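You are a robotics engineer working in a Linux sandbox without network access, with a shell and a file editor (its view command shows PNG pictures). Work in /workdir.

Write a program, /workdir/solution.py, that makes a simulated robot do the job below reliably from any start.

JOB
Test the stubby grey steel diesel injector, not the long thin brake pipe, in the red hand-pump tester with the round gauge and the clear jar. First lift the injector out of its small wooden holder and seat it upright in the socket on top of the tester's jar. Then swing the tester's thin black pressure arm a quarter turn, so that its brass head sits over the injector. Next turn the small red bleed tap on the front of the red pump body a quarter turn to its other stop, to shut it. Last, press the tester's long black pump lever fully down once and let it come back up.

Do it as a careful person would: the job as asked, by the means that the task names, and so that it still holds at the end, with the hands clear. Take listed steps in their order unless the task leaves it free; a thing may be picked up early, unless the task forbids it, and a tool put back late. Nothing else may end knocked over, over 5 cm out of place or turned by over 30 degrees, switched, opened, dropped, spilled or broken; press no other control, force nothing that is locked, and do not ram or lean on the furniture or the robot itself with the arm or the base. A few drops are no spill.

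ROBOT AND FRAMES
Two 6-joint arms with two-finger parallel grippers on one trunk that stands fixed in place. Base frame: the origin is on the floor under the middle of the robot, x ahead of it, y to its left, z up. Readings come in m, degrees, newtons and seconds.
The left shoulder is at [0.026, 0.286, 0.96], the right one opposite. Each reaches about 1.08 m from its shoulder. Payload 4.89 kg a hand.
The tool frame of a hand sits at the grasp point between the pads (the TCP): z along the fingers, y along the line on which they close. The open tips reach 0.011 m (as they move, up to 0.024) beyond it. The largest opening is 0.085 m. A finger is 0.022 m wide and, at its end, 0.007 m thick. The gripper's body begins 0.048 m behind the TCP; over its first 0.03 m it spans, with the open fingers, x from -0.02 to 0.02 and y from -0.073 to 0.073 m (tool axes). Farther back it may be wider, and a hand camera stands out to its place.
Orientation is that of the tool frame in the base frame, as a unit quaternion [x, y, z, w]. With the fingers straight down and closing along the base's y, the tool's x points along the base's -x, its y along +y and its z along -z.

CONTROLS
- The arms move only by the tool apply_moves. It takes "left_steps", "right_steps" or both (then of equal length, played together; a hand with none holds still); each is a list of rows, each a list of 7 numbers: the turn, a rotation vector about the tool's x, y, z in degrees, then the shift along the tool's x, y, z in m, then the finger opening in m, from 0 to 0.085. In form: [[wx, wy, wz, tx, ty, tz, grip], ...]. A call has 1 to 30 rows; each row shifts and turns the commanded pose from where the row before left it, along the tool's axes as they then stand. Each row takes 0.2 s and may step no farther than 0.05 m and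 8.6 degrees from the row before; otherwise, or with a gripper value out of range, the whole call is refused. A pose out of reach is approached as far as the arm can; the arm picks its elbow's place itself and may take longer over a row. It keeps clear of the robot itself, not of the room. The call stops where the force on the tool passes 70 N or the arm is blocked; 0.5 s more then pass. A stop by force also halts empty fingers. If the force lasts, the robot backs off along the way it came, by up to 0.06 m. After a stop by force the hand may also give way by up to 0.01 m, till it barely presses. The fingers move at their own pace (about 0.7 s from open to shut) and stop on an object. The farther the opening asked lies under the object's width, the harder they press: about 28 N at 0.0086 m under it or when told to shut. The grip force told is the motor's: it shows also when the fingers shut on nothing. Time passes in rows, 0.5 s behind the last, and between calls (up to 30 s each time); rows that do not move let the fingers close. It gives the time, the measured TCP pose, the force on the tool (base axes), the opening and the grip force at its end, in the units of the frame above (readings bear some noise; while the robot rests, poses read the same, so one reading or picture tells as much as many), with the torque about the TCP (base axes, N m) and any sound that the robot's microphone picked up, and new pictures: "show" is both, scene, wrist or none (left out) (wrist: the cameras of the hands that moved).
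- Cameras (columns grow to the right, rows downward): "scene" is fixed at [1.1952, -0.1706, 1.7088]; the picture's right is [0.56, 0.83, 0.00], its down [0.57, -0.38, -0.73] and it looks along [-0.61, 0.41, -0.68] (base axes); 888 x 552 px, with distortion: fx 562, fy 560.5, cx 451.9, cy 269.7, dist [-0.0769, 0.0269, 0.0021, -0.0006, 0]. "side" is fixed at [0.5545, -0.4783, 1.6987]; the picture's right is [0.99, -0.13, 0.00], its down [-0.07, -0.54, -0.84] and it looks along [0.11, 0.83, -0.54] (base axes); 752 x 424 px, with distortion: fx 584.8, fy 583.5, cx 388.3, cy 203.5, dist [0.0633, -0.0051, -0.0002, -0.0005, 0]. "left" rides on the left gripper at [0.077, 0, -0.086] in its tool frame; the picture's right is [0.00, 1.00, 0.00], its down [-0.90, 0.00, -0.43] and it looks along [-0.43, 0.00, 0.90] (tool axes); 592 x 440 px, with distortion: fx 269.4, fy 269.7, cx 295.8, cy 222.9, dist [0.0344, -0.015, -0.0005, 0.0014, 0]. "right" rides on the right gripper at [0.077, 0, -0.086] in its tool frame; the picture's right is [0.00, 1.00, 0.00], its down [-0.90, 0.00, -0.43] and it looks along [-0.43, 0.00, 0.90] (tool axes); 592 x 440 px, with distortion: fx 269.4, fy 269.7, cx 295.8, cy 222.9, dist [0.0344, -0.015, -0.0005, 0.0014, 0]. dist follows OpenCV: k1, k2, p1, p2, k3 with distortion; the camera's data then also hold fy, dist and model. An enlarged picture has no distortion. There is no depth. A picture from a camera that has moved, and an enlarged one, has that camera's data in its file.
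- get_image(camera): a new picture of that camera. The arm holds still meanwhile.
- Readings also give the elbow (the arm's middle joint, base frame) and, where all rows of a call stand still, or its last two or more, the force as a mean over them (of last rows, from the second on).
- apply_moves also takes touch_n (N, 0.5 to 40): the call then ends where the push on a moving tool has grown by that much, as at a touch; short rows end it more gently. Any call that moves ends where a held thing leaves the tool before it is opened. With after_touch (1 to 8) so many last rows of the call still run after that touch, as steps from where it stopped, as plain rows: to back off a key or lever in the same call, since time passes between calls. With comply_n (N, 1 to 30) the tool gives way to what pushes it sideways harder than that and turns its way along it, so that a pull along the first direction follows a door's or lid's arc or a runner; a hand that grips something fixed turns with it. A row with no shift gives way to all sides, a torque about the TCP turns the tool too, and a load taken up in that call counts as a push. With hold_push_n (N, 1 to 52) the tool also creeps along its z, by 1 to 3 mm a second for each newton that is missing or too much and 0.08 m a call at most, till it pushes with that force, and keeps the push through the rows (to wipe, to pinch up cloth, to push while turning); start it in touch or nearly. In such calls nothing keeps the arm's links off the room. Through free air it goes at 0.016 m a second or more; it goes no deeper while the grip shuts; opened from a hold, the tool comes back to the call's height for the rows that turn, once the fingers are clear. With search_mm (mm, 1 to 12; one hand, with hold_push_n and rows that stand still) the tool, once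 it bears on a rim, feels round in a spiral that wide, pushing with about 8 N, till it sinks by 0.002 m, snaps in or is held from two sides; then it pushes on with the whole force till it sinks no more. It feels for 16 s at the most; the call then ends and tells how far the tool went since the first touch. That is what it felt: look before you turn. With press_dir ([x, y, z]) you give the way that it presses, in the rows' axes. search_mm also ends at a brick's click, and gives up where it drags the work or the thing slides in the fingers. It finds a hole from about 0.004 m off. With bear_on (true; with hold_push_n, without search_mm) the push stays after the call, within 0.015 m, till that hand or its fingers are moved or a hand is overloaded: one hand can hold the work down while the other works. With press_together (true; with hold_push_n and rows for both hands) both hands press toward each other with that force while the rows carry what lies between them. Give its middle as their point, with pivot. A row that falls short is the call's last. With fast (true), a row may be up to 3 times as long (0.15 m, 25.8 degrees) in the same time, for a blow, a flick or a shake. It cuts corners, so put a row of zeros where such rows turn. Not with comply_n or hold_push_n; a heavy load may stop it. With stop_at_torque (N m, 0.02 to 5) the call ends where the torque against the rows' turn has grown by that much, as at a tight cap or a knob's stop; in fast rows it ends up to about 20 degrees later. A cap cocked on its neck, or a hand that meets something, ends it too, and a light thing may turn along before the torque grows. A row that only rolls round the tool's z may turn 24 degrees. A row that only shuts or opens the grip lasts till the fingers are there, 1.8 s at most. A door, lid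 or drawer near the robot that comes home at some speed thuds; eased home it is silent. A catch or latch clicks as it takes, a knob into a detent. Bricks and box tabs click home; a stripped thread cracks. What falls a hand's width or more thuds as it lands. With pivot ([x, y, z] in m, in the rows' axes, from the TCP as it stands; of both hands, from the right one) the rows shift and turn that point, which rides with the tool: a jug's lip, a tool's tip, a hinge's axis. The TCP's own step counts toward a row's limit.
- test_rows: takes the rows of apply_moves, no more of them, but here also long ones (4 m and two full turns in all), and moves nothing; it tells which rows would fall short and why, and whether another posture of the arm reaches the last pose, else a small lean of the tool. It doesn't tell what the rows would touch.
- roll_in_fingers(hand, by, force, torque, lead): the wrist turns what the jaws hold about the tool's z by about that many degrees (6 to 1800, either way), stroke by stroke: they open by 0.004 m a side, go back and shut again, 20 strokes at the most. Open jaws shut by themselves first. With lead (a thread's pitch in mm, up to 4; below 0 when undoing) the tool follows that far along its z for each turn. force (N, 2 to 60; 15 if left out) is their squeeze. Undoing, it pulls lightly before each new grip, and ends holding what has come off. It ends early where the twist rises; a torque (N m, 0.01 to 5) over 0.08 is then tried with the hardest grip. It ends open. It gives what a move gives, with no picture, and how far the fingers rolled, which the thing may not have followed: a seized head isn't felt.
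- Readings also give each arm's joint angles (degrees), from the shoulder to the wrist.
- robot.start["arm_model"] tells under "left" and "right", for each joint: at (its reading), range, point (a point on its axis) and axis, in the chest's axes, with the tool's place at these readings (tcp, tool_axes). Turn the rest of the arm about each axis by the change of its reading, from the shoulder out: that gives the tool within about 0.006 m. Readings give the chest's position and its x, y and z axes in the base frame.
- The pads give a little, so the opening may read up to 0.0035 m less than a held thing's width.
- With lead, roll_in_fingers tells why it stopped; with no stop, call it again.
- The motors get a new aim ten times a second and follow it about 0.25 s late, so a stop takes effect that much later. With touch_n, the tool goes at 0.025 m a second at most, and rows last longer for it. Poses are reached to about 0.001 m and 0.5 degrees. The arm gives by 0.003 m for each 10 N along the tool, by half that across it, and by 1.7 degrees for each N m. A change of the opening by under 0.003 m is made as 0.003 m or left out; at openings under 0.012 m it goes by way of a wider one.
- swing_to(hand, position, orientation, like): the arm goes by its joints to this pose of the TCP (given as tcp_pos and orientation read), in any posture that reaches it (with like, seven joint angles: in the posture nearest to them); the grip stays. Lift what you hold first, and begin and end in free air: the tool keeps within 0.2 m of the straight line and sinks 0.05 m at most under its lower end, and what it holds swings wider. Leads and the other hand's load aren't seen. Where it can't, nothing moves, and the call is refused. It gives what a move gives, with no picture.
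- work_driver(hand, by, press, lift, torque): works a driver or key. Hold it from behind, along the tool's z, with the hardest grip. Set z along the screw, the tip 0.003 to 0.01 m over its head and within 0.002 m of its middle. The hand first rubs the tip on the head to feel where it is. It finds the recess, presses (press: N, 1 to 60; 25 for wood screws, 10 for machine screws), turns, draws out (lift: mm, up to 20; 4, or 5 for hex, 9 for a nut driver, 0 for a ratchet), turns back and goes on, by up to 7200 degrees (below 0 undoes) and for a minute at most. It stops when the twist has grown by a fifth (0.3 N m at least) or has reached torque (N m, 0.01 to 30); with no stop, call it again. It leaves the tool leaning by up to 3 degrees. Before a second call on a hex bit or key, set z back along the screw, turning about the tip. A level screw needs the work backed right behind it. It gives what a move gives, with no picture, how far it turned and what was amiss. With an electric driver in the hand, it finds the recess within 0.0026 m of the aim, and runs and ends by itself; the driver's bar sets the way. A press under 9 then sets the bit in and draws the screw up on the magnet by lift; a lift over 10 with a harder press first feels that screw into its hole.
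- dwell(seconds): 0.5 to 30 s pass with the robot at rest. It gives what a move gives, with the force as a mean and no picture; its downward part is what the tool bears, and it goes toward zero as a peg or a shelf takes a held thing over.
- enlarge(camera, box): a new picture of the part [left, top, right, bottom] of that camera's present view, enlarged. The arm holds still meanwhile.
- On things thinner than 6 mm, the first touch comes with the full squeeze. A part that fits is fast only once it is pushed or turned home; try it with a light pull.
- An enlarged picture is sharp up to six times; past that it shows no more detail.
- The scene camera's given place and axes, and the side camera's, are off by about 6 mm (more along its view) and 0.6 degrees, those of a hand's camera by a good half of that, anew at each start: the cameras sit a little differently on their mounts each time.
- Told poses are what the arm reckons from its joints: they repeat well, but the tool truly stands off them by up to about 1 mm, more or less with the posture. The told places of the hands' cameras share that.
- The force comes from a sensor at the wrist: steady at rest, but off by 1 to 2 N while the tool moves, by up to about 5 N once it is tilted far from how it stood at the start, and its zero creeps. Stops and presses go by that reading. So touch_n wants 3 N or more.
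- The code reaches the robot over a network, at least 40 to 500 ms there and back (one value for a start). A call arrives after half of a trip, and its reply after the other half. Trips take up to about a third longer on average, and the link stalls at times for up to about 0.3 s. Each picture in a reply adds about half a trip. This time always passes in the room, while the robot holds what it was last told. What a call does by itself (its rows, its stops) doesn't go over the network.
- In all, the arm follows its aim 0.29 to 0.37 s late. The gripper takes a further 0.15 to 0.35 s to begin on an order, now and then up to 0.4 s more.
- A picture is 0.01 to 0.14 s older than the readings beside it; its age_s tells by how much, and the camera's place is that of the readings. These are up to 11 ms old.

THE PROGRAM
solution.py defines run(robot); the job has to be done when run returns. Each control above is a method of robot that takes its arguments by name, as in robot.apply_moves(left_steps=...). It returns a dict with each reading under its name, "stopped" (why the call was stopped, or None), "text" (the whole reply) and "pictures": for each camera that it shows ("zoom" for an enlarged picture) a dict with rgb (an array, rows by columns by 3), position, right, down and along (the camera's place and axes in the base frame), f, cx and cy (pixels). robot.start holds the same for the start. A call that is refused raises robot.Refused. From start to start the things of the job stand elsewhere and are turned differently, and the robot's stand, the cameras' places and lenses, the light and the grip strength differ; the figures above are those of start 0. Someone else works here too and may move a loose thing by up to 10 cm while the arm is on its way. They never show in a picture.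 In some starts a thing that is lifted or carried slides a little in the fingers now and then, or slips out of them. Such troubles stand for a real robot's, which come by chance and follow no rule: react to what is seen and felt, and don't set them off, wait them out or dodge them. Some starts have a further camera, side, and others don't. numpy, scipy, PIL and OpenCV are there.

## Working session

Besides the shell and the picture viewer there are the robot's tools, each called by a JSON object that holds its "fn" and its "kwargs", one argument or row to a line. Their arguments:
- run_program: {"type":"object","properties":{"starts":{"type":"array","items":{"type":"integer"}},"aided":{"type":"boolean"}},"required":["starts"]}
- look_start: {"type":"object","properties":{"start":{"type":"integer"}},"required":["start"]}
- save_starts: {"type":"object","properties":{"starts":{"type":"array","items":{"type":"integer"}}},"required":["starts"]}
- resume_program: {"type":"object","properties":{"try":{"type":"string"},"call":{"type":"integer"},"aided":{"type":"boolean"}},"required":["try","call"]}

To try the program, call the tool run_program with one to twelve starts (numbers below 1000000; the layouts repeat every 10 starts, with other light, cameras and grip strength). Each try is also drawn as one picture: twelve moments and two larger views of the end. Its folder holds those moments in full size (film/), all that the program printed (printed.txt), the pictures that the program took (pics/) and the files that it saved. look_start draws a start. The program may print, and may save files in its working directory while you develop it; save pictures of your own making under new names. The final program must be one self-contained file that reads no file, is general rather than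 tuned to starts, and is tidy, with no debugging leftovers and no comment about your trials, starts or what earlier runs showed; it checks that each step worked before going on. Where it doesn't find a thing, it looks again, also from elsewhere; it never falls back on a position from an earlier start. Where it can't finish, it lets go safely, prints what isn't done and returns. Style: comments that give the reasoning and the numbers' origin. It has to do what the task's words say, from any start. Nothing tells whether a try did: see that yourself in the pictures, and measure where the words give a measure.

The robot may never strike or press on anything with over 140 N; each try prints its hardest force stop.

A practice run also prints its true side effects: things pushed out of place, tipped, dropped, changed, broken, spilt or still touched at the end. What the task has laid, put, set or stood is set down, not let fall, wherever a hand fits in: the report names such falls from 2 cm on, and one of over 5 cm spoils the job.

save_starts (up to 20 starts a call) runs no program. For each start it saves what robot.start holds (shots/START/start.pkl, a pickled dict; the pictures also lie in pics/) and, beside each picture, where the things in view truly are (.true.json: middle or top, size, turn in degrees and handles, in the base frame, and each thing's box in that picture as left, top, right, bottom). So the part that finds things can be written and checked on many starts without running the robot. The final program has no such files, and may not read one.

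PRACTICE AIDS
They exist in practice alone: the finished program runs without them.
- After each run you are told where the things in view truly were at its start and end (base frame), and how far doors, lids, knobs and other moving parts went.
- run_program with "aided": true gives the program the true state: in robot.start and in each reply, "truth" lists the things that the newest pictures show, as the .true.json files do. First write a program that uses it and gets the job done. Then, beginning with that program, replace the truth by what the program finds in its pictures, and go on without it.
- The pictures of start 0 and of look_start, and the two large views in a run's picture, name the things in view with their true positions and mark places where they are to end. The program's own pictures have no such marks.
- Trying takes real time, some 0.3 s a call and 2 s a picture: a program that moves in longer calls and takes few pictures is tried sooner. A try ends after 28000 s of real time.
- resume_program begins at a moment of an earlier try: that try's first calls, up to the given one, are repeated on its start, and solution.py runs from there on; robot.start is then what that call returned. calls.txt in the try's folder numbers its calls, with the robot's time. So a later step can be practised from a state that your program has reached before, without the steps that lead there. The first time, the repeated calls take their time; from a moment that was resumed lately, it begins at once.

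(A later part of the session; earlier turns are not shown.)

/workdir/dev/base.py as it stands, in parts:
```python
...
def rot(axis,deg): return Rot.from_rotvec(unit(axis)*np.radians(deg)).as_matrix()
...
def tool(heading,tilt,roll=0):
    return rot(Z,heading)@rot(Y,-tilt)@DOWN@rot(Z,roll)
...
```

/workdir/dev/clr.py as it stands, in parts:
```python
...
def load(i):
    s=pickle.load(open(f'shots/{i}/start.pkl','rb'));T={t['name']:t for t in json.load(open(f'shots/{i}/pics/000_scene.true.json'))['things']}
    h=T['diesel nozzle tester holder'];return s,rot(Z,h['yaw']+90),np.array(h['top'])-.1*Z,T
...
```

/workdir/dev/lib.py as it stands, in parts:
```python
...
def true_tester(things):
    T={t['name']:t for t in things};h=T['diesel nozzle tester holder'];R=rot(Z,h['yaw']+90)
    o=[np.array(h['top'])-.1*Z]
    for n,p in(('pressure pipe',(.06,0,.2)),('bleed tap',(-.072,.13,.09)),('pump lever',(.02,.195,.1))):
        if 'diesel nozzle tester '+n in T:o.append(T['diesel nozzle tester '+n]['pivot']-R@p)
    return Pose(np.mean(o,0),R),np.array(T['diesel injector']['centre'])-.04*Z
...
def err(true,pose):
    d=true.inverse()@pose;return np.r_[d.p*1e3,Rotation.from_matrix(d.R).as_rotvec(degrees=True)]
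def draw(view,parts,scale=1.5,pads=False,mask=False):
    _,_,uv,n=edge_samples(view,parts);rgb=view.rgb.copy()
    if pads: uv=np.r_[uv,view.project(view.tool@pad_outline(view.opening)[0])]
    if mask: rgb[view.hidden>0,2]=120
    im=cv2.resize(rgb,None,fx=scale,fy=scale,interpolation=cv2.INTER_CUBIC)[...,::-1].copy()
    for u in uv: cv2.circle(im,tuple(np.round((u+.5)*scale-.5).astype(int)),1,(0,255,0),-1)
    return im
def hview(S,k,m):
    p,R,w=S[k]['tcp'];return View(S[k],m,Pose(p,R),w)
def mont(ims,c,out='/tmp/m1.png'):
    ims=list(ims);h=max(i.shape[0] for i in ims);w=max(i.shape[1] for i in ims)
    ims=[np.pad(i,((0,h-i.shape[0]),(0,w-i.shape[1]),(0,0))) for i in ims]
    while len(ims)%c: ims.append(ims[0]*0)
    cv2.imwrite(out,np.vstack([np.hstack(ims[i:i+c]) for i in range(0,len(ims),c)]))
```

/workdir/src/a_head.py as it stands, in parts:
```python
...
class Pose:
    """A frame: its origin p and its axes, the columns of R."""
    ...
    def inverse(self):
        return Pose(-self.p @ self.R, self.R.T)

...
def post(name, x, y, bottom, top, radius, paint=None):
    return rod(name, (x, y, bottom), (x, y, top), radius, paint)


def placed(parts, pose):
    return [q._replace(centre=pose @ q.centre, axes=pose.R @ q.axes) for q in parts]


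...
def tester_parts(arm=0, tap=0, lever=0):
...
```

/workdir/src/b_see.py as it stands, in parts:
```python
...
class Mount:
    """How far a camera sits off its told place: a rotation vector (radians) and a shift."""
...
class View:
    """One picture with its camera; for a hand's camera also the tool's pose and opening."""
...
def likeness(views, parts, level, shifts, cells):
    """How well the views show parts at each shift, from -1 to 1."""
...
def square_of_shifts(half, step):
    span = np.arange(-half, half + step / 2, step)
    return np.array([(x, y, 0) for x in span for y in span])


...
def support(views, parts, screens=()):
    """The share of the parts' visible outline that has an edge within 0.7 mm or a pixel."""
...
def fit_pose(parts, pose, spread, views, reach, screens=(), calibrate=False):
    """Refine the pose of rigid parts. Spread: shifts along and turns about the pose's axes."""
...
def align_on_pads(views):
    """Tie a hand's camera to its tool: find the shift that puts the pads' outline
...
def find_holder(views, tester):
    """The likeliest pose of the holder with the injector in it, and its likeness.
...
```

```bash
cd /workdir/dev && cat >> lib.py <<'EOF'
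def load7(i):
    S=pickle.load(open(f'/workdir/runs/007_start{i}/e.pkl','rb'));M=pickle.load(open('/workdir/dev/mounts.pkl','rb'))[i]
    m=Mount(True);m.shift,m.error=M[:2];return S,m,Pose(M[2],M[3])
def tfoot(S,k):
    return np.array([t for t in S[k]['truth'] if t['name']=='diesel injector'][0]['centre'])-.04*Z
EOF
cat > t6.py <<'EOF'
from lib import *
ims=[];rng=np.random.default_rng(0)
for i in range(1,13):
    S,m,T=load7(i);_,foot=true_tester(S['start']['truth']);F=Pose(foot,T.R);TP=placed(tester_parts(),T)
    V=[]
    for c in('scene','side'):
        if c in S['start']['pictures']:
            v=View(S['start']['pictures'][c],Mount(False));sh=square_of_shifts(.04,.004);s=likeness([v],TP,T.p[2],sh,1500)
            v.mount.shift=-sh[s.argmax()]@v.told.R
            fit_pose(tester_parts(),T,[1e-6]*6,[v],.008,calibrate=True);V.append(v);print(f'{c} {support([v],TP):.2f}',end=' ')
    A=hview(S,'A',m);t=time.time()
    sc,h=find_holder([A],T);print(i,f'A {sc:.2f}',err(F,h)[[0,1,5]].round(0),f'{time.time()-t:.1f}s',end=' ')
    sc,h=find_holder([A]+V,T);print(f'all {sc:.2f}',err(F,h)[[0,1,5]].round(0),end=' ')
    h=fit_pose(HOLDER+INJECTOR,h,[.01,.01,.0003,.001,.001,10],[A],.006,TP);print(err(F,h)[[0,1,5]].round(1),end=' ')
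    C=hview(S,'C',m)
    h=fit_pose(HOLDER+INJECTOR,h,[.01,.01,.0003,.001,.001,10],[C],.005);print('C',err(F,h)[[0,1,2,5]].round(1),f'{support([C],placed(HOLDER+INJECTOR,h)):.2f} {support([C],placed(INJECTOR,h),placed(HOLDER,h)):.2f}')
    for k in('C','D','lift','via','over','up'):
        v=hview(S,k,m);F=Pose(tfoot(S,k),T.R);scr=TP+placed(HOLDER,h)
        p0=F@Pose(rng.normal(0,.001,3),rot(Y,rng.normal(0,2)))
        p=fit_pose(INJECTOR,p0,[.003,.003,.003,3,5,.001],[v],.004,scr)
        print('   ',k,err(F,p)[:5].round(1),f'{support([v],placed(INJECTOR,p),scr):.2f}',end='')
        if i in(3,6) and k in('D','via','up'):
            im=draw(v,placed(INJECTOR,p),3,True,True);ims.append(im[140*3:420*3,200*3:400*3])
    print()
mont(ims,3)
EOF
python t6.py
```

```text
scene 0.77 side 0.81 1 A 0.72 [-1.  1.  0.] 2.3s all 0.76 [-1.  1.  0.] [0.2 0.2 0.2] C [0.7 0.2 1.4 0.2] 0.70 0.57
    C [-0.6  0.5 -0.5  0.1  2.9] 0.67    D [-5.2  0.6  0.4  0.2  6.9] 0.57    lift [ 0.2  1.   0.6  0.1 -0.7] 0.61    via [-0.   0.5  1.2  0.1 -1. ] 0.56    over [-0.3  1.1  0.6  0.3  4. ] 0.56    up [-0.2  0.5 -1.1  0.1  2.9] 0.73
scene 0.88 side 0.82 2 A 0.72 [-0.  0.  0.] 2.0s all 0.69 [-0.  0.  0.] [-0.2 -0.7  0.1] C [ 0.9 -0.7  0.1  0. ] 0.66 0.49
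    C [-1.9 -0.4 -0.7 -0.1  2.9] 0.50    D [-7.6  0.2 -0.5  0.2  5.9] 0.52    lift [-2.9 -1.  -0.6 -0.6  4.8] 0.54    via [-1.8 -0.6 -0.3 -0.1  4.3] 0.56    over [ 3.  -0.9 -0.7 -0.2  1.2] 0.63    up [-9.8 -0.6  0.   0.2 13.5] 0.57
scene 0.77 side 0.88 3 A 0.76 [1. 1. 0.] 2.1s all 0.78 [1. 1. 0.] [ 1.  -0.  -0.3] C [ 0.7  0.7 -0.   0.1] 0.69 0.54
    C [-0.4  0.7 -2.4 -0.1  3.3] 0.61    D [-9.7 -0.5  0.1 -1.2  9.7] 0.54    lift [-1.8  0.8 -0.6  0.1  3.6] 0.58    via [ 1.5  1.6  1.4 -0.3 -2. ] 0.63    over [ 1.2  1.7  1.8 -0.3 -1.7] 0.63    up [-0.1  1.5 -1.8  0.   1.9] 0.73
scene 0.80 side 0.88 4 A 0.76 [-2. -0.  0.] 2.1s all 0.77 [-2. -0.  0.] [ 0.2 -0.5  0.3] C [0.2 0.  0.3 0.1] 0.69 0.57
    C [-0.6  0.3 -1.   0.2  2. ] 0.62    D [-6.5  0.9 -0.4  0.7  7.5] 0.55    lift [ 1.9 -0.5 -0.1 -0.2 -2.6] 0.64    via [-2.2 -0.5 -0.9  0.2  4.8] 0.60    over [-2.   0.3 -1.   0.3  4.9] 0.64    up [-0.8 -0.2 -1.2 -0.1  2.5] 0.72
scene 0.80 side 0.91 5 A 0.72 [-0. -1.  0.] 2.4s all 0.76 [-0. -1.  0.] [ 0.3 -0.5 -0.2] C [ 0.8 -0.4 -0.6  0. ] 0.70 0.56
    C [ 0.2 -0.4 -2.4 -0.2  2.2] 0.64    D [-6.5 -0.1 -1.6 -0.1  8.2] 0.55    lift [-2.7 -0.1 -1.  -0.   5.1] 0.57    via [-2.4  0.4 -2.   0.   5. ] 0.58    over [-1.3  0.4  2.9 -0.7 -5.7] 0.59    up [-7.1  0.  -0.9  0.3  9.2] 0.62
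scene 0.78 side 0.88 6 A 0.67 [  1. -61. 180.] 2.3s all 0.70 [  2. -61. 180.] [  0.2 -61.1 178.9] C [  1.7 -60.5   0.2 179.7] 0.45 0.09
    C [-0.9 -0.5 -1.1 -0.   2.9] 0.56    D [-7.6  1.2 -0.7  1.4  8.7] 0.49    lift [-1.5  0.1 -1.7  0.   5.3] 0.61    via [ 3.  -0.6  0.4  0.  -0.2] 0.62    over [-0.6 -0.4 -1.5  0.1  5.1] 0.58    up [-2.   0.9 -0.   0.9  2. ] 0.64
scene 0.83 side 0.77 7 A 0.78 [-1.  0.  0.] 2.0s all 0.75 [-1.  0.  0.] [ 0.2 -1.   0.1] C [ 1.1 -0.4 -1.   0. ] 0.66 0.51
    C [-0.1 -0.2 -3.   0.   2.7] 0.57    D [-3.6  0.3 -0.2  0.4  3.2] 0.51    lift [ 3.1 -0.8 -0.7  0.3 -3.4] 0.60    via [ 1.7 -0.2 -2.3 -0.   0.6] 0.54    over [ 3.4 -0.4 -1.5 -0.   0.1] 0.68    up [-0.7  0.  -1.3  0.2  1.7] 0.64
scene 0.86 side 0.84 8 A 0.73 [-0. -0.  0.] 2.0s all 0.75 [-0. -0.  0.] [-0.3 -0.5 -0. ] C [ 0.4 -0.2 -0.3  0.1] 0.67 0.54
    C [-0.3  0.4 -1.8  0.4  2.1] 0.60    D [-0.5  0.  -1.2  0.1  3.8] 0.53    lift [-2.9 -0.  -0.6  0.2  2.8] 0.55    via [ 0.5 -0.1  1.2  0.  -1.3] 0.65    over [-1.3 -0.1 -0.8 -0.   3.8] 0.56    up [-7.5  0.1  1.8  0.3  2.9] 0.42
scene 0.84 side 0.83 9 A 0.75 [ 1. -1.  0.] 1.9s all 0.77 [ 1. -1.  0.] [ 1.1 -0.  -0.4] C [ 1.2 -0.1  0.1  0. ] 0.66 0.48
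    C [-0.5 -0.2 -1.3 -0.2  2.6] 0.53    D [-5.   1.5 -0.6  1.3  6.9] 0.52    lift [-1.3 -0.2 -0.5  0.3  4.8] 0.57    via [-0.3  0.2 -0.8  0.3  4.2] 0.56    over [-0.2 -0.4 -0.4  0.2  4.1] 0.56    up [-0.4 -0.  -1.2 -0.   2.3] 0.62
scene 0.79 side 0.88 10 A 0.71 [0. 0. 0.] 1.9s all 0.77 [0. 0. 0.] [ 0.1  0.4 -0. ] C [0.5 0.6 0.4 0.1] 0.69 0.55
    C [-1.5  0.7 -1.4 -0.   3.5] 0.59    D [-9.2 -0.1 -0.3 -0.8  9. ] 0.47    lift [-2.8  0.7 -0.4 -0.1  5.7] 0.54    via [-2.5  0.9 -0.4 -0.   4. ] 0.53    over [-1.2  1.2 -0.1 -0.1  3.9] 0.59    up [-1.8  0.6 -8.4 -0.3  4.4] 0.48
scene 0.89 side 0.80 11 A 0.73 [ 1. -2.  0.] 2.3s all 0.75 [ 1. -2.  0.] [ 0.1 -0.6  0. ] C [ 0.3 -0.5  0.4  0.1] 0.69 0.52
    C [-1.8 -0.2 -1.4  0.1  3.7] 0.62    D [-7.3 -0.1 -0.   0.   8.7] 0.57    lift [ 2.2 -0.1  0.1  0.1 -2.8] 0.63    via [ 2.7 -0.1  0.5 -0.1  0.4] 0.67    over [-2.  -0.5 -0.7  0.   4.6] 0.58    up [-1.3 -1.3 -0.6 -0.5  2. ] 0.69
scene 0.87 side 0.81 12 A 0.69 [0. 0. 0.] 2.4s all 0.78 [0. 0. 0.] [ 0.4 -1.   0.2] C [ 0.6 -1.   0.7  0.2] 0.69 0.54
    C [-0.6 -0.8 -1.4  0.   3.2] 0.63    D [-5.3 -0.4  1.9  0.2  2.9] 0.53    lift [-5.8  0.1  0.   0.6  7.1] 0.57    via [-1.9 -0.8 -0.3 -0.1  5.3] 0.60    over [ 2.8 -1.5  0.1 -0.1  0.5] 0.69    up [-1.8  0.2 -7.8  0.8  5. ] 0.48
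```

View /tmp/m1.png

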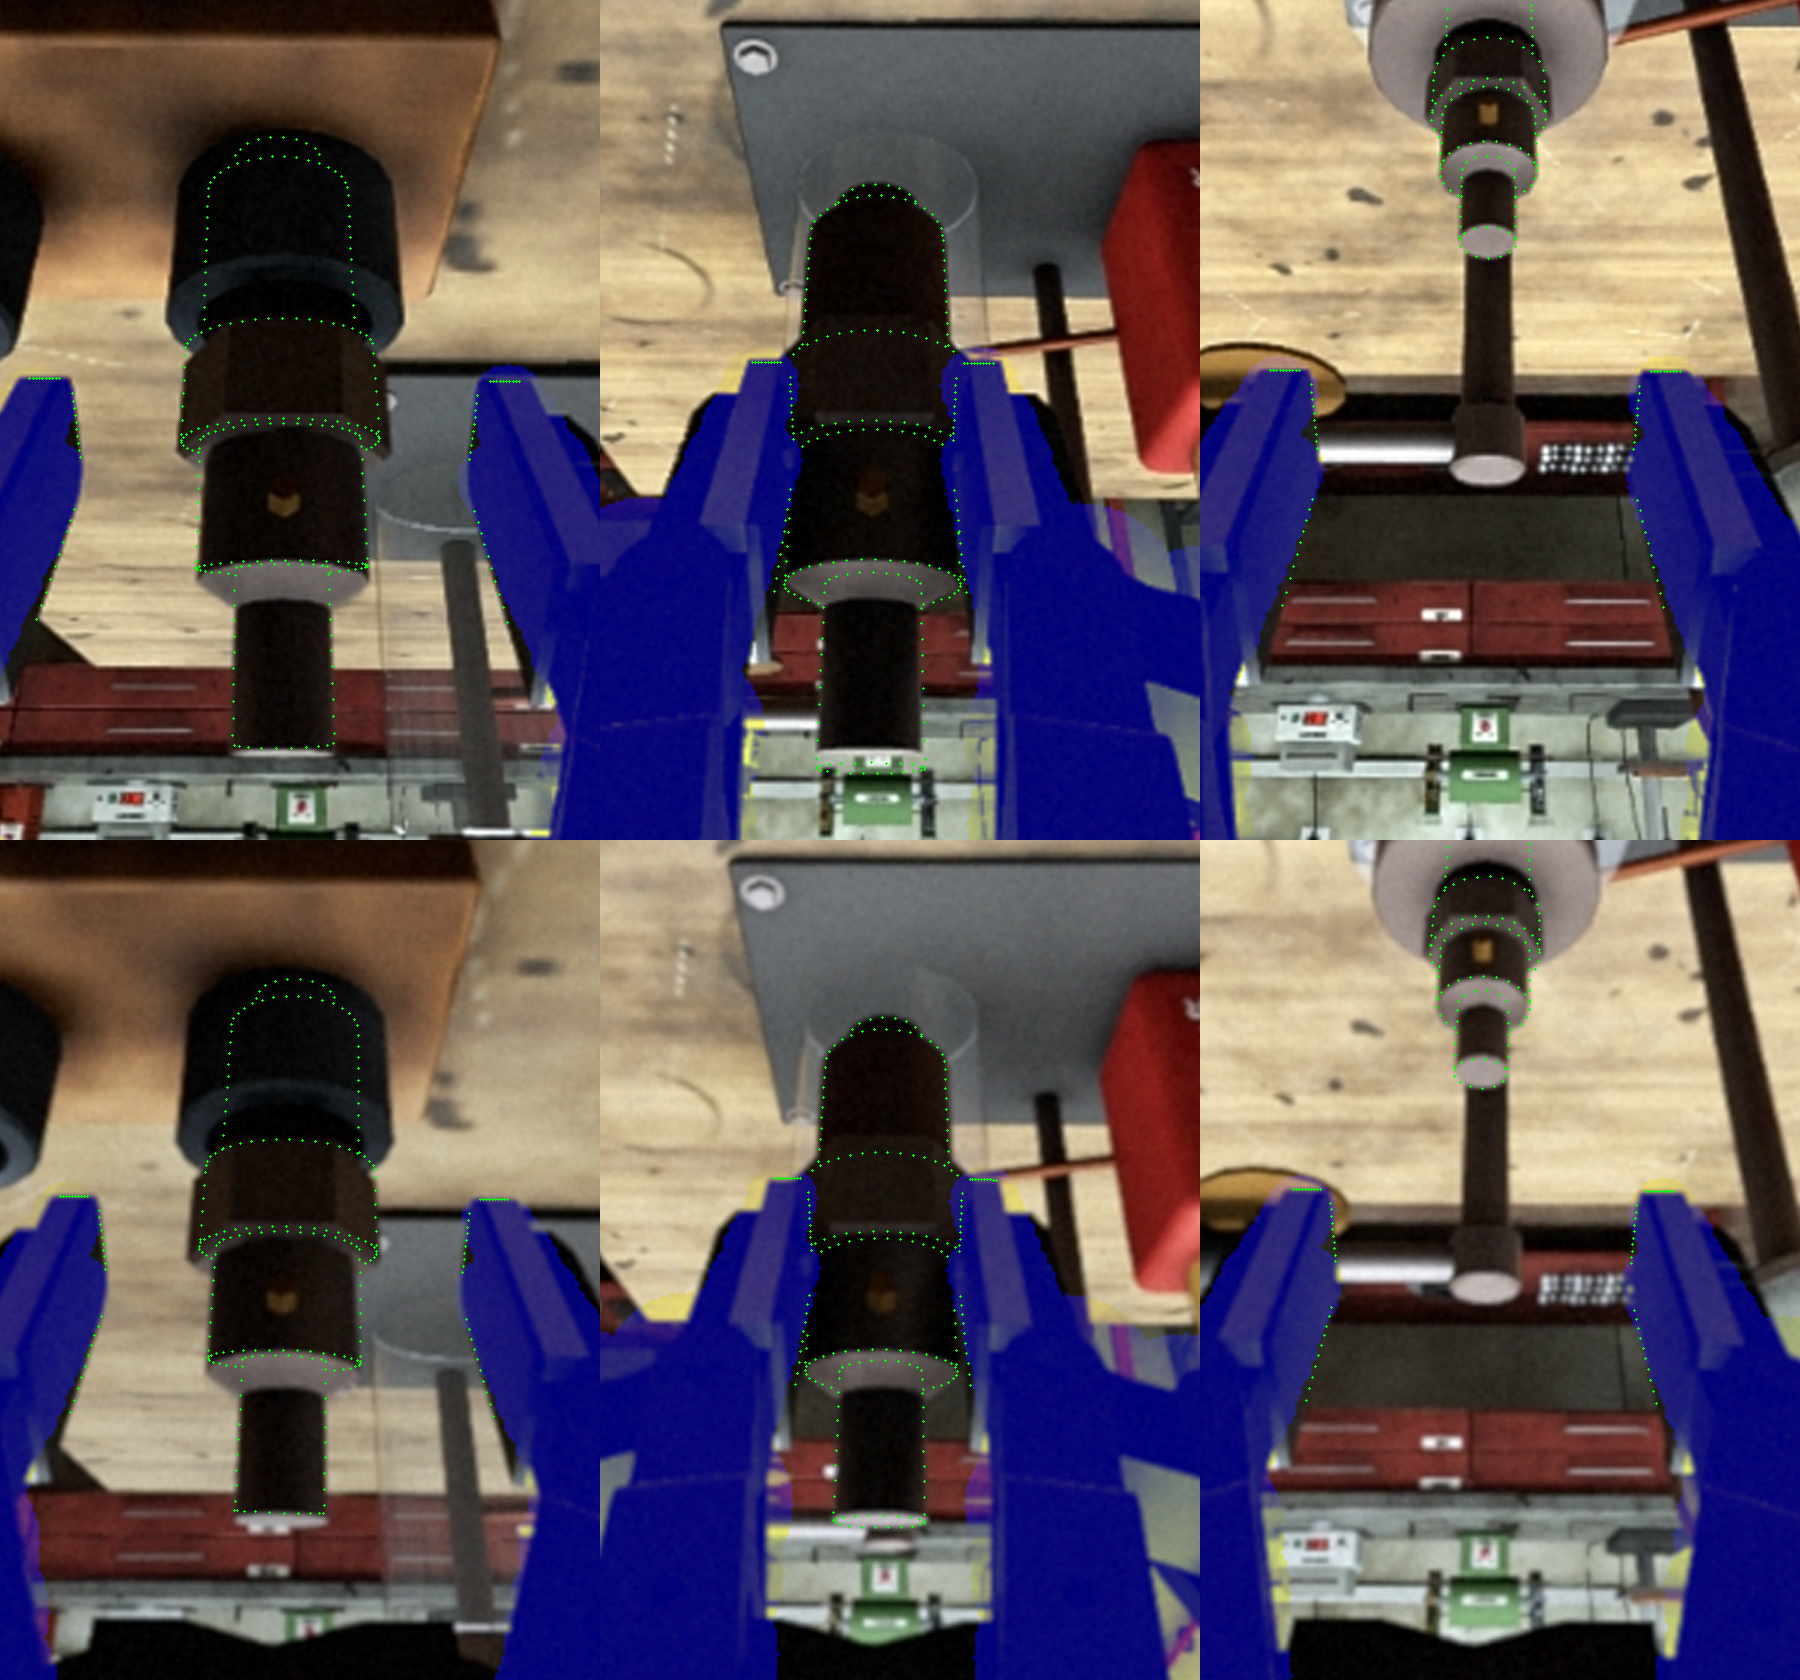

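```bash
cd /workdir/dev && cat > t7.py <<'EOF'
from lib import *
S=pickle.load(open('../runs/003_start0/e2.pkl','rb'));z=S['liftz']['rgb'];print(z.shape,S['liftz']['f'])
g=lambda im:(255*(im/255.)**.5).astype(np.uint8)[...,::-1]
ims=[cv2.resize(g(z),(560,800))]
for i,k in((5,'via'),(9,'over')):
    S,m,T=load7(i);ims.append(cv2.resize(g(S[k]['rgb'][180:420,212:380]),(560,800),interpolation=cv2.INTER_CUBIC))
mont(ims,3)
EOF
python t7.py
```

```text
(444, 592, 3) 602.3
```

View /tmp/m1.png

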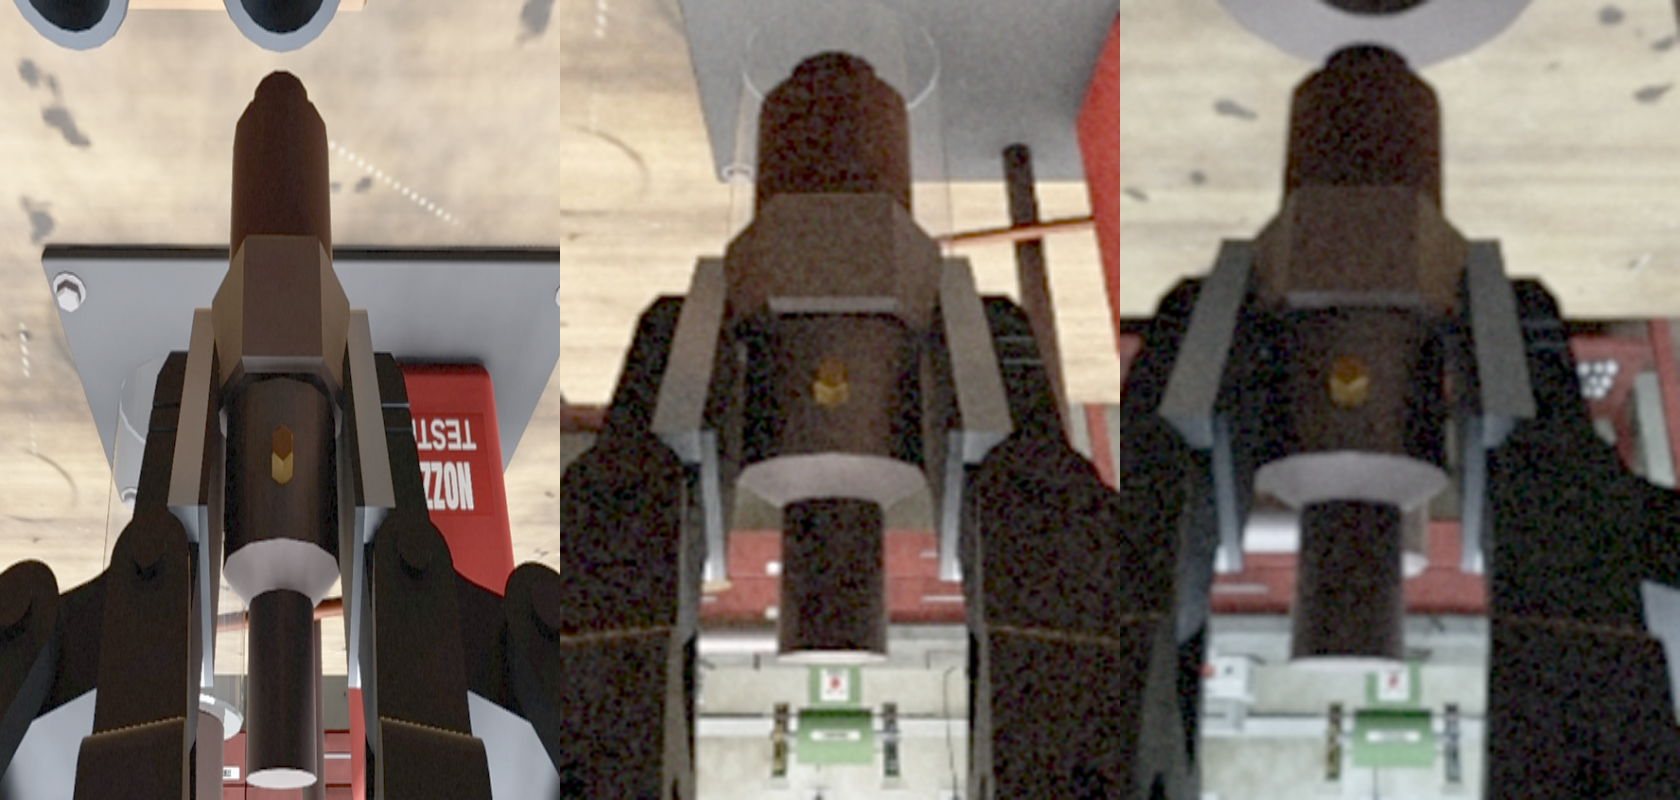

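```bash
cd /workdir/dev && cat > t8.py <<'EOF'
from lib import *
def inj(d):
    return [post('injector',0,0,a,b,r,STEEL) for a,b,r in((d[0],d[2],d[1]),(d[2],.0315,d[3]),(.045,d[4],d[5]),(d[6],d[7],d[8]))]
HEX=[post('injector',0,0,.030,.045,.0146,STEEL)]
d0=np.array([0,.007,.0065,.011,.061,.011,.0645,.08,.006]);out=[]
for i in range(1,13):
    S,m,T=load7(i);_,foot=true_tester(S['start']['truth'])
    V=[hview(S,k,m) for k in('C','D')]
    h=fit_pose(HOLDER,Pose(foot,T.R),[.002,.002,.002,.001,.001,1],V,.002,placed(INJECTOR,Pose(foot)))
    d=fit(lambda d:placed(inj(d),h),d0,[.001]*9,V,.0015,placed(HEX+HOLDER,h));print(i,err(Pose(foot,T.R),h)[:3],d*1e3,end=' ')
    g=V[1].tool.inverse()@h;row=[d]
    for k in('via','over'):
        v=hview(S,k,m);F=v.tool@g
        d=fit(lambda d:placed(inj(d),F@Pose((0,d[9],0))),np.r_[d0,0],[.001]*10,[v],.0015,placed(HEX,F));row.append(d[:9])
    print(d*1e3);out.append(row)
print(np.median(out,0)*1e3,np.std(out,0)*1e3)
# zoom
S=pickle.load(open('../runs/003_start0/e2.pkl','rb'));m=Mount(True);align_on_pads([hview(S,'pre',m),hview(S,'up',m)]);p,R,w=S['lift']['tcp'];v=View(S['liftz'],m,Pose(p,R),w)
F=Pose(p-.054*Z);d=fit(lambda d:placed(inj(d),F@Pose((0,d[9],0))),np.r_[d0,0],[.001]*10,[v],.0015,placed(HEX,F));print(d*1e3)
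mont([draw(v,placed(inj(d)+HEX,F@Pose((0,d[9],0))),2.5,True)],1)
EOF
python t8.py
```

```text
1 [0.16 0.32 2.02] [ 0.    7.    6.5  11.   60.73 10.79 63.98 79.91  5.83] [ 0.57  6.64  7.51 11.23 60.77 11.   63.86 79.81  5.78  0.1 ]
2 [ 0.43 -0.7   0.81] [ 0.    7.    6.5  11.65 60.72 10.71 64.14 79.43  5.89] [ 0.39  6.47  7.59 11.17 60.93 11.17 64.13 79.7   5.75  0.74]
3 [0.07 0.88 1.31] [ 0.    7.    6.5  11.24 60.87 10.79 64.02 79.52  5.73] [ 0.79  6.71  7.87 11.19 60.62 10.81 63.75 80.19  5.75 -1.37]
4 [-0.6   0.28  1.23] [ 0.    7.    6.5  11.39 60.79 10.8  63.96 79.68  5.84] [ 0.7   6.42  5.24 11.21 60.78 10.87 63.81 79.47  5.67 -0.28]
5 [ 0.35 -0.24 -0.16] [ 0.    7.    6.5  11.63 60.86 10.75 64.11 79.08  5.75] [ 0.9   6.17  5.6  11.21 61.56 11.1  64.64 79.43  5.71  0.33]
6 [ 1.06 -0.54  0.83] [ 0.    7.    6.5  11.55 60.55 10.76 64.09 78.8   5.79] [ 0.87  6.58  7.89 11.08 61.04 11.03 64.38 80.31  5.67 -0.04]
7 [ 0.5  -0.32  0.36] [ 0.    7.    6.5  11.4  60.6  10.78 64.11 79.97  5.77] [ 0.62  6.64  7.61 11.1  60.73 11.05 64.08 80.27  5.68  0.25]
8 [ 0.11 -0.13  0.28] [ 0.    7.    6.5  11.   60.87 10.75 64.12 78.95  5.73] [ 1.    6.26  6.47 11.08 61.29 10.87 64.44 80.26  5.77 -0.16]
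9 [ 0.73 -0.07  0.81] [ 0.    7.    6.5   9.49 60.84 10.76 64.26 79.04  5.74] [ 1.07  6.51  8.14 11.08 61.2  11.05 64.41 79.12  5.64 -0.49]
10 [0.23 0.63 0.95] [ 0.    7.    6.5  11.63 60.84 10.75 64.03 78.98  5.65] [ 0.66  6.79  7.64 11.25 60.73 10.98 63.9  78.93  5.84 -0.08]
11 [-0.2  -0.27  1.22] [ 0.    7.    6.5  11.52 60.91 10.79 64.09 78.79  5.77] [ 0.79  6.55  7.97 11.22 60.91 10.9  64.08 79.49  5.86 -0.14]
12 [ 0.17 -0.83  1.42] [ 0.    7.    6.5  11.49 60.95 10.83 64.14 79.07  5.81] [ 1.    6.71  7.93 11.21 61.06 10.99 64.2  80.46  5.75  0.27]
[[ 0.    7.    6.5  11.44 60.84 10.77 64.1  79.07  5.77]
 [ 0.71  6.64  7.62 11.19 60.85 11.01 64.16 80.13  5.71]
 [ 0.79  6.56  7.62 11.2  60.92 10.99 64.1  79.75  5.75]] [[0.   0.   0.   0.57 0.12 0.03 0.08 0.4  0.06]
 [0.25 0.09 0.51 0.06 0.32 0.08 0.35 0.43 0.06]
 [0.19 0.18 0.93 0.06 0.26 0.1  0.27 0.49 0.06]]
[ 0.45  6.96  7.74 11.62 61.98 11.1  65.16 80.4   6.1   0.4 ]
```

View /tmp/m1.png

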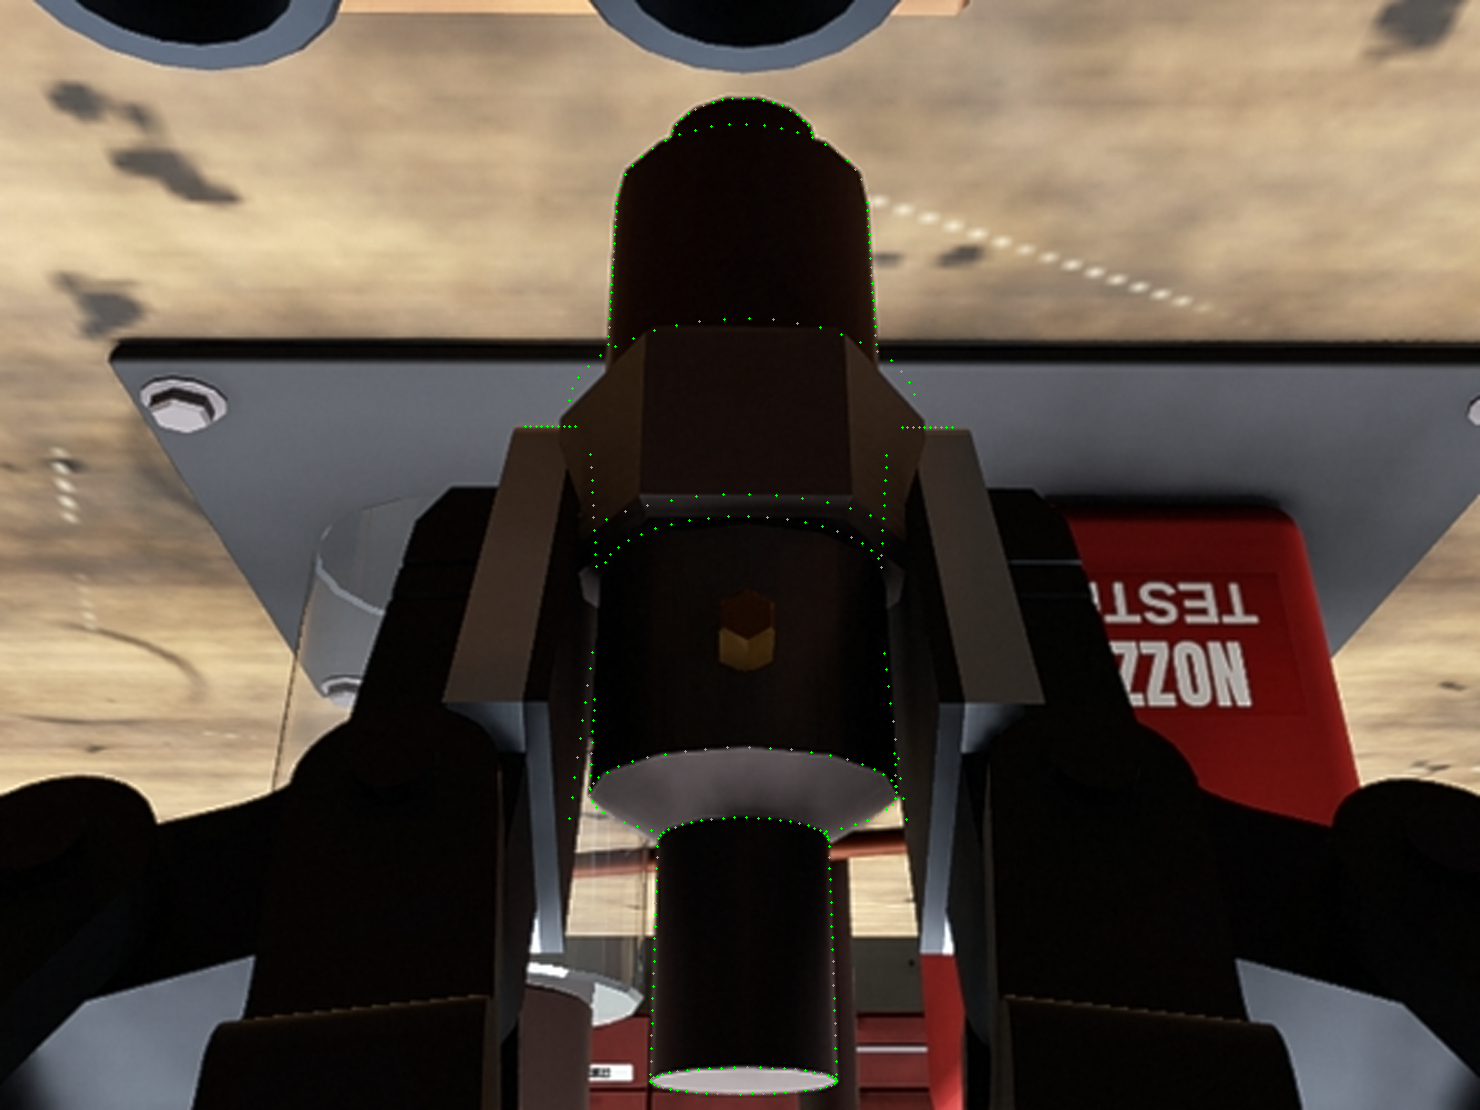

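```bash
cd /workdir && cut -c1-170 runs/007_start6/moves.txt; cut -c1-200 runs/006_start0/printed.txt; python - <<'EOF'
import pickle,numpy as np
for i in range(20):
    s=pickle.load(open(f'shots/{i}/start.pkl','rb'));print(i,s['left_tcp_pos'],s['right_tcp_pos'],s['chest position'],list(s['pictures']))
print(s['chest axes'],s.keys())
EOF
```

```text
t=2.6 p [ 0.6018 -0.3176  1.2299] err mm [ 0.2  0.6 -0.1] deg 0.35 F [-0.6, 0.3, -0.2] w 0.0851 0.0 
t=4.8 p [ 0.6647 -0.4238  1.1194] err mm [-0.6  0.5 -0.6] deg 0.07 F [-0.3, -0.9, -1.1] w 0.0851 0.1 
t=6.9 p [ 0.5187 -0.3773  1.076 ] err mm [-0.9  0.3  0. ] deg 0.31 F [0.4, -1.4, 0.1] w 0.0851 0.1 
t=8.5 p [ 0.5404 -0.3991  0.9856] err mm [-0.5 -0.2 -0.4] deg 0.13 F [-0.9, -0.9, 0.6] w 0.0851 0.2 
t=10.6 p [ 0.5543 -0.4131  0.9263] err mm [-0.7 -0.1  0.3] deg 0.06 F [-0.9, -1.1, -0.4] w 0.06 0.1 
t=11.6 p [ 0.5543 -0.413   0.9263] err mm [-0.7  0.   0.3] deg 0.06 F [-0.9, -1.3, -0.1] w 0.06 0.0 
t=13.4 p [ 0.5542 -0.4131  0.9264] err mm [-0.8 -0.1  0.4] deg 0.06 F [-0.8, -1.1, -0.2] w 0.0253 26.6 
t=15.0 p [ 0.5542 -0.4134  0.9612] err mm [-0.8 -0.4  0.2] deg 0.17 F [-0.9, -1.2, -3.1] w 0.0253 27.1 
t=17.0 p [ 0.615  -0.3745  1.0607] err mm [-0.8  0.3  0.7] deg 0.16 F [-0.5, -1.2, -2.9] w 0.0253 27.0 
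t=19.3 p [ 0.7352 -0.4949  1.0598] err mm [-0.8  0.1 -0.2] deg 0.13 F [-1.2, -0.9, -2.6] w 0.0253 26.8 
t=20.4 p [ 0.7344 -0.4942  1.0467] err mm [-0.8  0.7  0.7] deg 0.06 F [-0.7, -1.2, -1.9] w 0.0253 26.9 
t=24.0 p [ 0.7344 -0.4946  1.0144] err mm [-0.8  0.3  4.4] deg 0.06 F [-0.8, -1.4, 0.6] w 0.0253 26.3 stopped in row 13 (right hand): the force on the tool changed by as 
t=25.7 p [ 0.7344 -0.4946  1.0144] err mm [0. 0. 0.] deg 0.00 F [-0.6, -0.9, 0.1] w 0.0503 0.1 
t=27.5 p [ 0.7147 -0.4734  1.1058] err mm [-0.1  0.4 -0.2] deg 0.06 F [-0.5, -1.3, -0.9] w 0.0503 0.1 
t=21.8 p [0.9654 0.0588 1.1509] err mm [-0.   0.6  1. ] deg 0.30 F [1.2, 3.1, -1.5] w 0.0 19.8 
t=26.6 p [0.908  0.1031 1.08  ] err mm [-1.2 -0.2  4.9] deg 0.75 F [1.7, 0.7, 5.5] w 0.0 19.7 
    a [([0.919, 0.17, 1.0], 0), ('pipe', 56.8), (' tap', 90.0), ('ever', -0.0), ('head', -0.0), ('edle', -0.0)]
t=27.8 p [0.8874 0.0979 1.1212] err mm [0.2 0.3 0.2] deg 0.26 F [1.7, 3.0, -1.8] w 0.0 20.1 
t=29.2 p [0.8587 0.1289 1.0787] err mm [0.1 0.7 0.4] deg 0.38 F [2.2, 3.5, -0.7] w 0.0853 0.0 
    b [([0.919, 0.17, 1.0], 0), ('pipe', 56.8), (' tap', 90.0), ('ever', -0.0), ('head', -0.0), ('edle', -0.0)]
t=31.4 p [0.8899 0.1484 1.035 ] err mm [ 0.2 -0.1  0.2] deg 0.38 F [1.5, 3.7, -0.5] w 0.0848 0.0 
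    c [([0.919, 0.17, 1.0], 0), ('pipe', 56.8), (' tap', 90.0), ('ever', -0.0), ('head', -0.0), ('edle', -0.0)]
t=32.9 p [0.8894 0.1474 1.0411] err mm [-0.3 -1.1 -4.7] deg 0.61 F [2.0, -0.3, -7.9] w 0.0853 0.5 
    d [([0.919, 0.17, 1.0], 0), ('pipe', 56.8), (' tap', 90.0), ('ever', -0.0), ('head', 0.0028), ('edle', -0.0)]
t=34.8 p [0.8853 0.1678 1.0418] err mm [-1.2 -3.8 -4. ] deg 0.73 F [-0.6, -6.0, -10.6] w 0.0853 1.1 
    e [([0.919, 0.17, 1.0], 0), ('pipe', 67.7), (' tap', 90.0), ('ever', -0.0), ('head', 0.003), ('edle', -0.0)]
t=36.7 p [0.8874 0.1908 1.042 ] err mm [-2.2 -3.4 -3.8] deg 0.90 F [-5.8, -6.2, -11.1] w 0.0855 0.6 
    f [([0.919, 0.17, 1.0], 0), ('pipe', 81.6), (' tap', 90.0), ('ever', -0.0), ('head', 0.003), ('edle', -0.0)]
t=40.0 p [0.8916 0.2037 1.0419] err mm [ -8.2 -14.5  -3.9] deg 6.25 F [-1.4, 0.1, -4.2] w 0.0853 0.5 stopped in row 13 (left hand): the force on the tool changed by as much as was asked; the commanded
    g [([0.919, 0.17, 1.0], 0), ('pipe', 90.0), (' tap', 90.0), ('ever', -0.0), ('head', 0.0022), ('edle', -0.0)]
t=41.9 p [0.8939 0.2023 1.0352] err mm [1.3 0.8 0.4] deg 0.28 F [0.3, 3.2, -2.5] w 0.0853 0.0 
    h [([0.919, 0.17, 1.0], 0), ('pipe', 90.0), (' tap', 90.0), ('ever', -0.0), ('head', 0.0022), ('edle', -0.0)]
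t=43.9 p [0.8501 0.2036 1.0855] err mm [0.9 1.1 0.3] deg 0.36 F [0.1, 3.1, -2.5] w 0.0848 0.0 
    j [([0.919, 0.17, 1.0], 0), ('pipe', 90.0), (' tap', 90.0), ('ever', -0.0), ('head', 0.0022), ('edle', -0.0)]
0 [0.3235, 0.2148, 1.3154] [0.3843, -0.0572, 1.2802] [0.0, -0.0, 0.9599] ['scene', 'right', 'left', 'side']
1 [0.3563, 0.1544, 1.2809] [0.3635, -0.1373, 1.2794] [0.0001, 0.0, 0.9599] ['scene', 'right', 'left', 'side']
2 [0.4113, 0.38, 1.303] [0.3875, -0.0174, 1.2801] [0.0001, 0.0, 0.96] ['scene', 'right', 'left', 'side']
3 [0.3751, 0.2912, 1.3165] [0.3779, -0.0878, 1.2803] [0.0, 0.0001, 0.96] ['scene', 'right', 'left', 'side']
4 [0.3648, 0.131, 1.28] [0.3652, -0.1309, 1.2794] [-0.0001, 0.0001, 0.9601] ['scene', 'right', 'left', 'side']
5 [0.4072, 0.2434, 1.2794] [0.3677, -0.124, 1.28] [0.0001, 0.0, 0.9599] ['scene', 'right', 'left', 'side']
6 [0.3888, -0.0053, 1.28] [0.2716, -0.3888, 1.3462] [-0.0001, -0.0001, 0.96] ['scene', 'right', 'left', 'side']
7 [0.368, 0.3001, 1.3088] [0.3841, -0.0536, 1.2801] [0.0, -0.0001, 0.9597] ['scene', 'right', 'left', 'side']
8 [0.415, 0.3769, 1.2796] [0.3876, -0.0185, 1.3067] [-0.0, -0.0001, 0.96] ['scene', 'right', 'left', 'side']
9 [0.3746, 0.1015, 1.2803] [0.3466, -0.1741, 1.3274] [0.0002, -0.0001, 0.96] ['scene', 'right', 'left', 'side']
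10 [0.359, 0.3097, 1.3569] [0.3848, -0.0478, 1.319] [0.0, -0.0001, 0.96] ['scene', 'right', 'left', 'side']
11 [0.3529, 0.1609, 1.3165] [0.3642, -0.1347, 1.2797] [-0.0002, -0.0, 0.96] ['scene', 'right', 'left', 'side']
12 [0.4518, 0.3307, 1.2804] [0.386, -0.0343, 1.3141] [0.0, -0.0001, 0.9602] ['scene', 'right', 'left', 'side']
13 [0.4552, 0.3271, 1.2801] [0.3862, -0.0389, 1.3227] [-0.0, 0.0, 0.9599] ['scene', 'right', 'left', 'side']
14 [0.369, 0.1198, 1.3447] [0.3559, -0.1543, 1.2799] [-0.0001, 0.0001, 0.9601] ['scene', 'right', 'left', 'side']
15 [0.3341, 0.1972, 1.3512] [0.3721, -0.1093, 1.2796] [-0.0, -0.0, 0.9601] ['scene', 'right', 'left', 'side']
16 [0.3853, -0.0451, 1.2803] [0.2687, -0.3903, 1.3465] [0.0001, 0.0, 0.9599] ['scene', 'right', 'left', 'side']
17 [0.394, 0.264, 1.28] [0.3779, -0.0888, 1.2798] [0.0, -0.0001, 0.9602] ['scene', 'right', 'left', 'side']
18 [0.4498, 0.3346, 1.28] [0.386, -0.0429, 1.3045] [-0.0, 0.0001, 0.96] ['scene', 'right', 'left', 'side']
19 [0.3701, 0.1164, 1.3064] [0.3522, -0.1616, 1.3112] [-0.0001, -0.0001, 0.96] ['scene', 'right', 'left', 'side']
[[1.0, 0.0004, 0.0], [-0.0004, 1.0, 0.0], [0.0, 0.0, 1.0]] dict_keys(['stopped', 'text', 'time', 'left_tcp_pos', 'left_orientation', 'left_ft_force', 'left_moment', 'left_grip_width', 'left_grasp_force', 'left_joint angles', 'left_elbow', 'right_tcp_pos', 'right_orientation', 'right_ft_force', 'right_moment', 'right_grip_width', 'right_grasp_force', 'right_joint angles', 'right_elbow', 'chest position', 'chest axes', 'pictures', 'arm_model'])
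```

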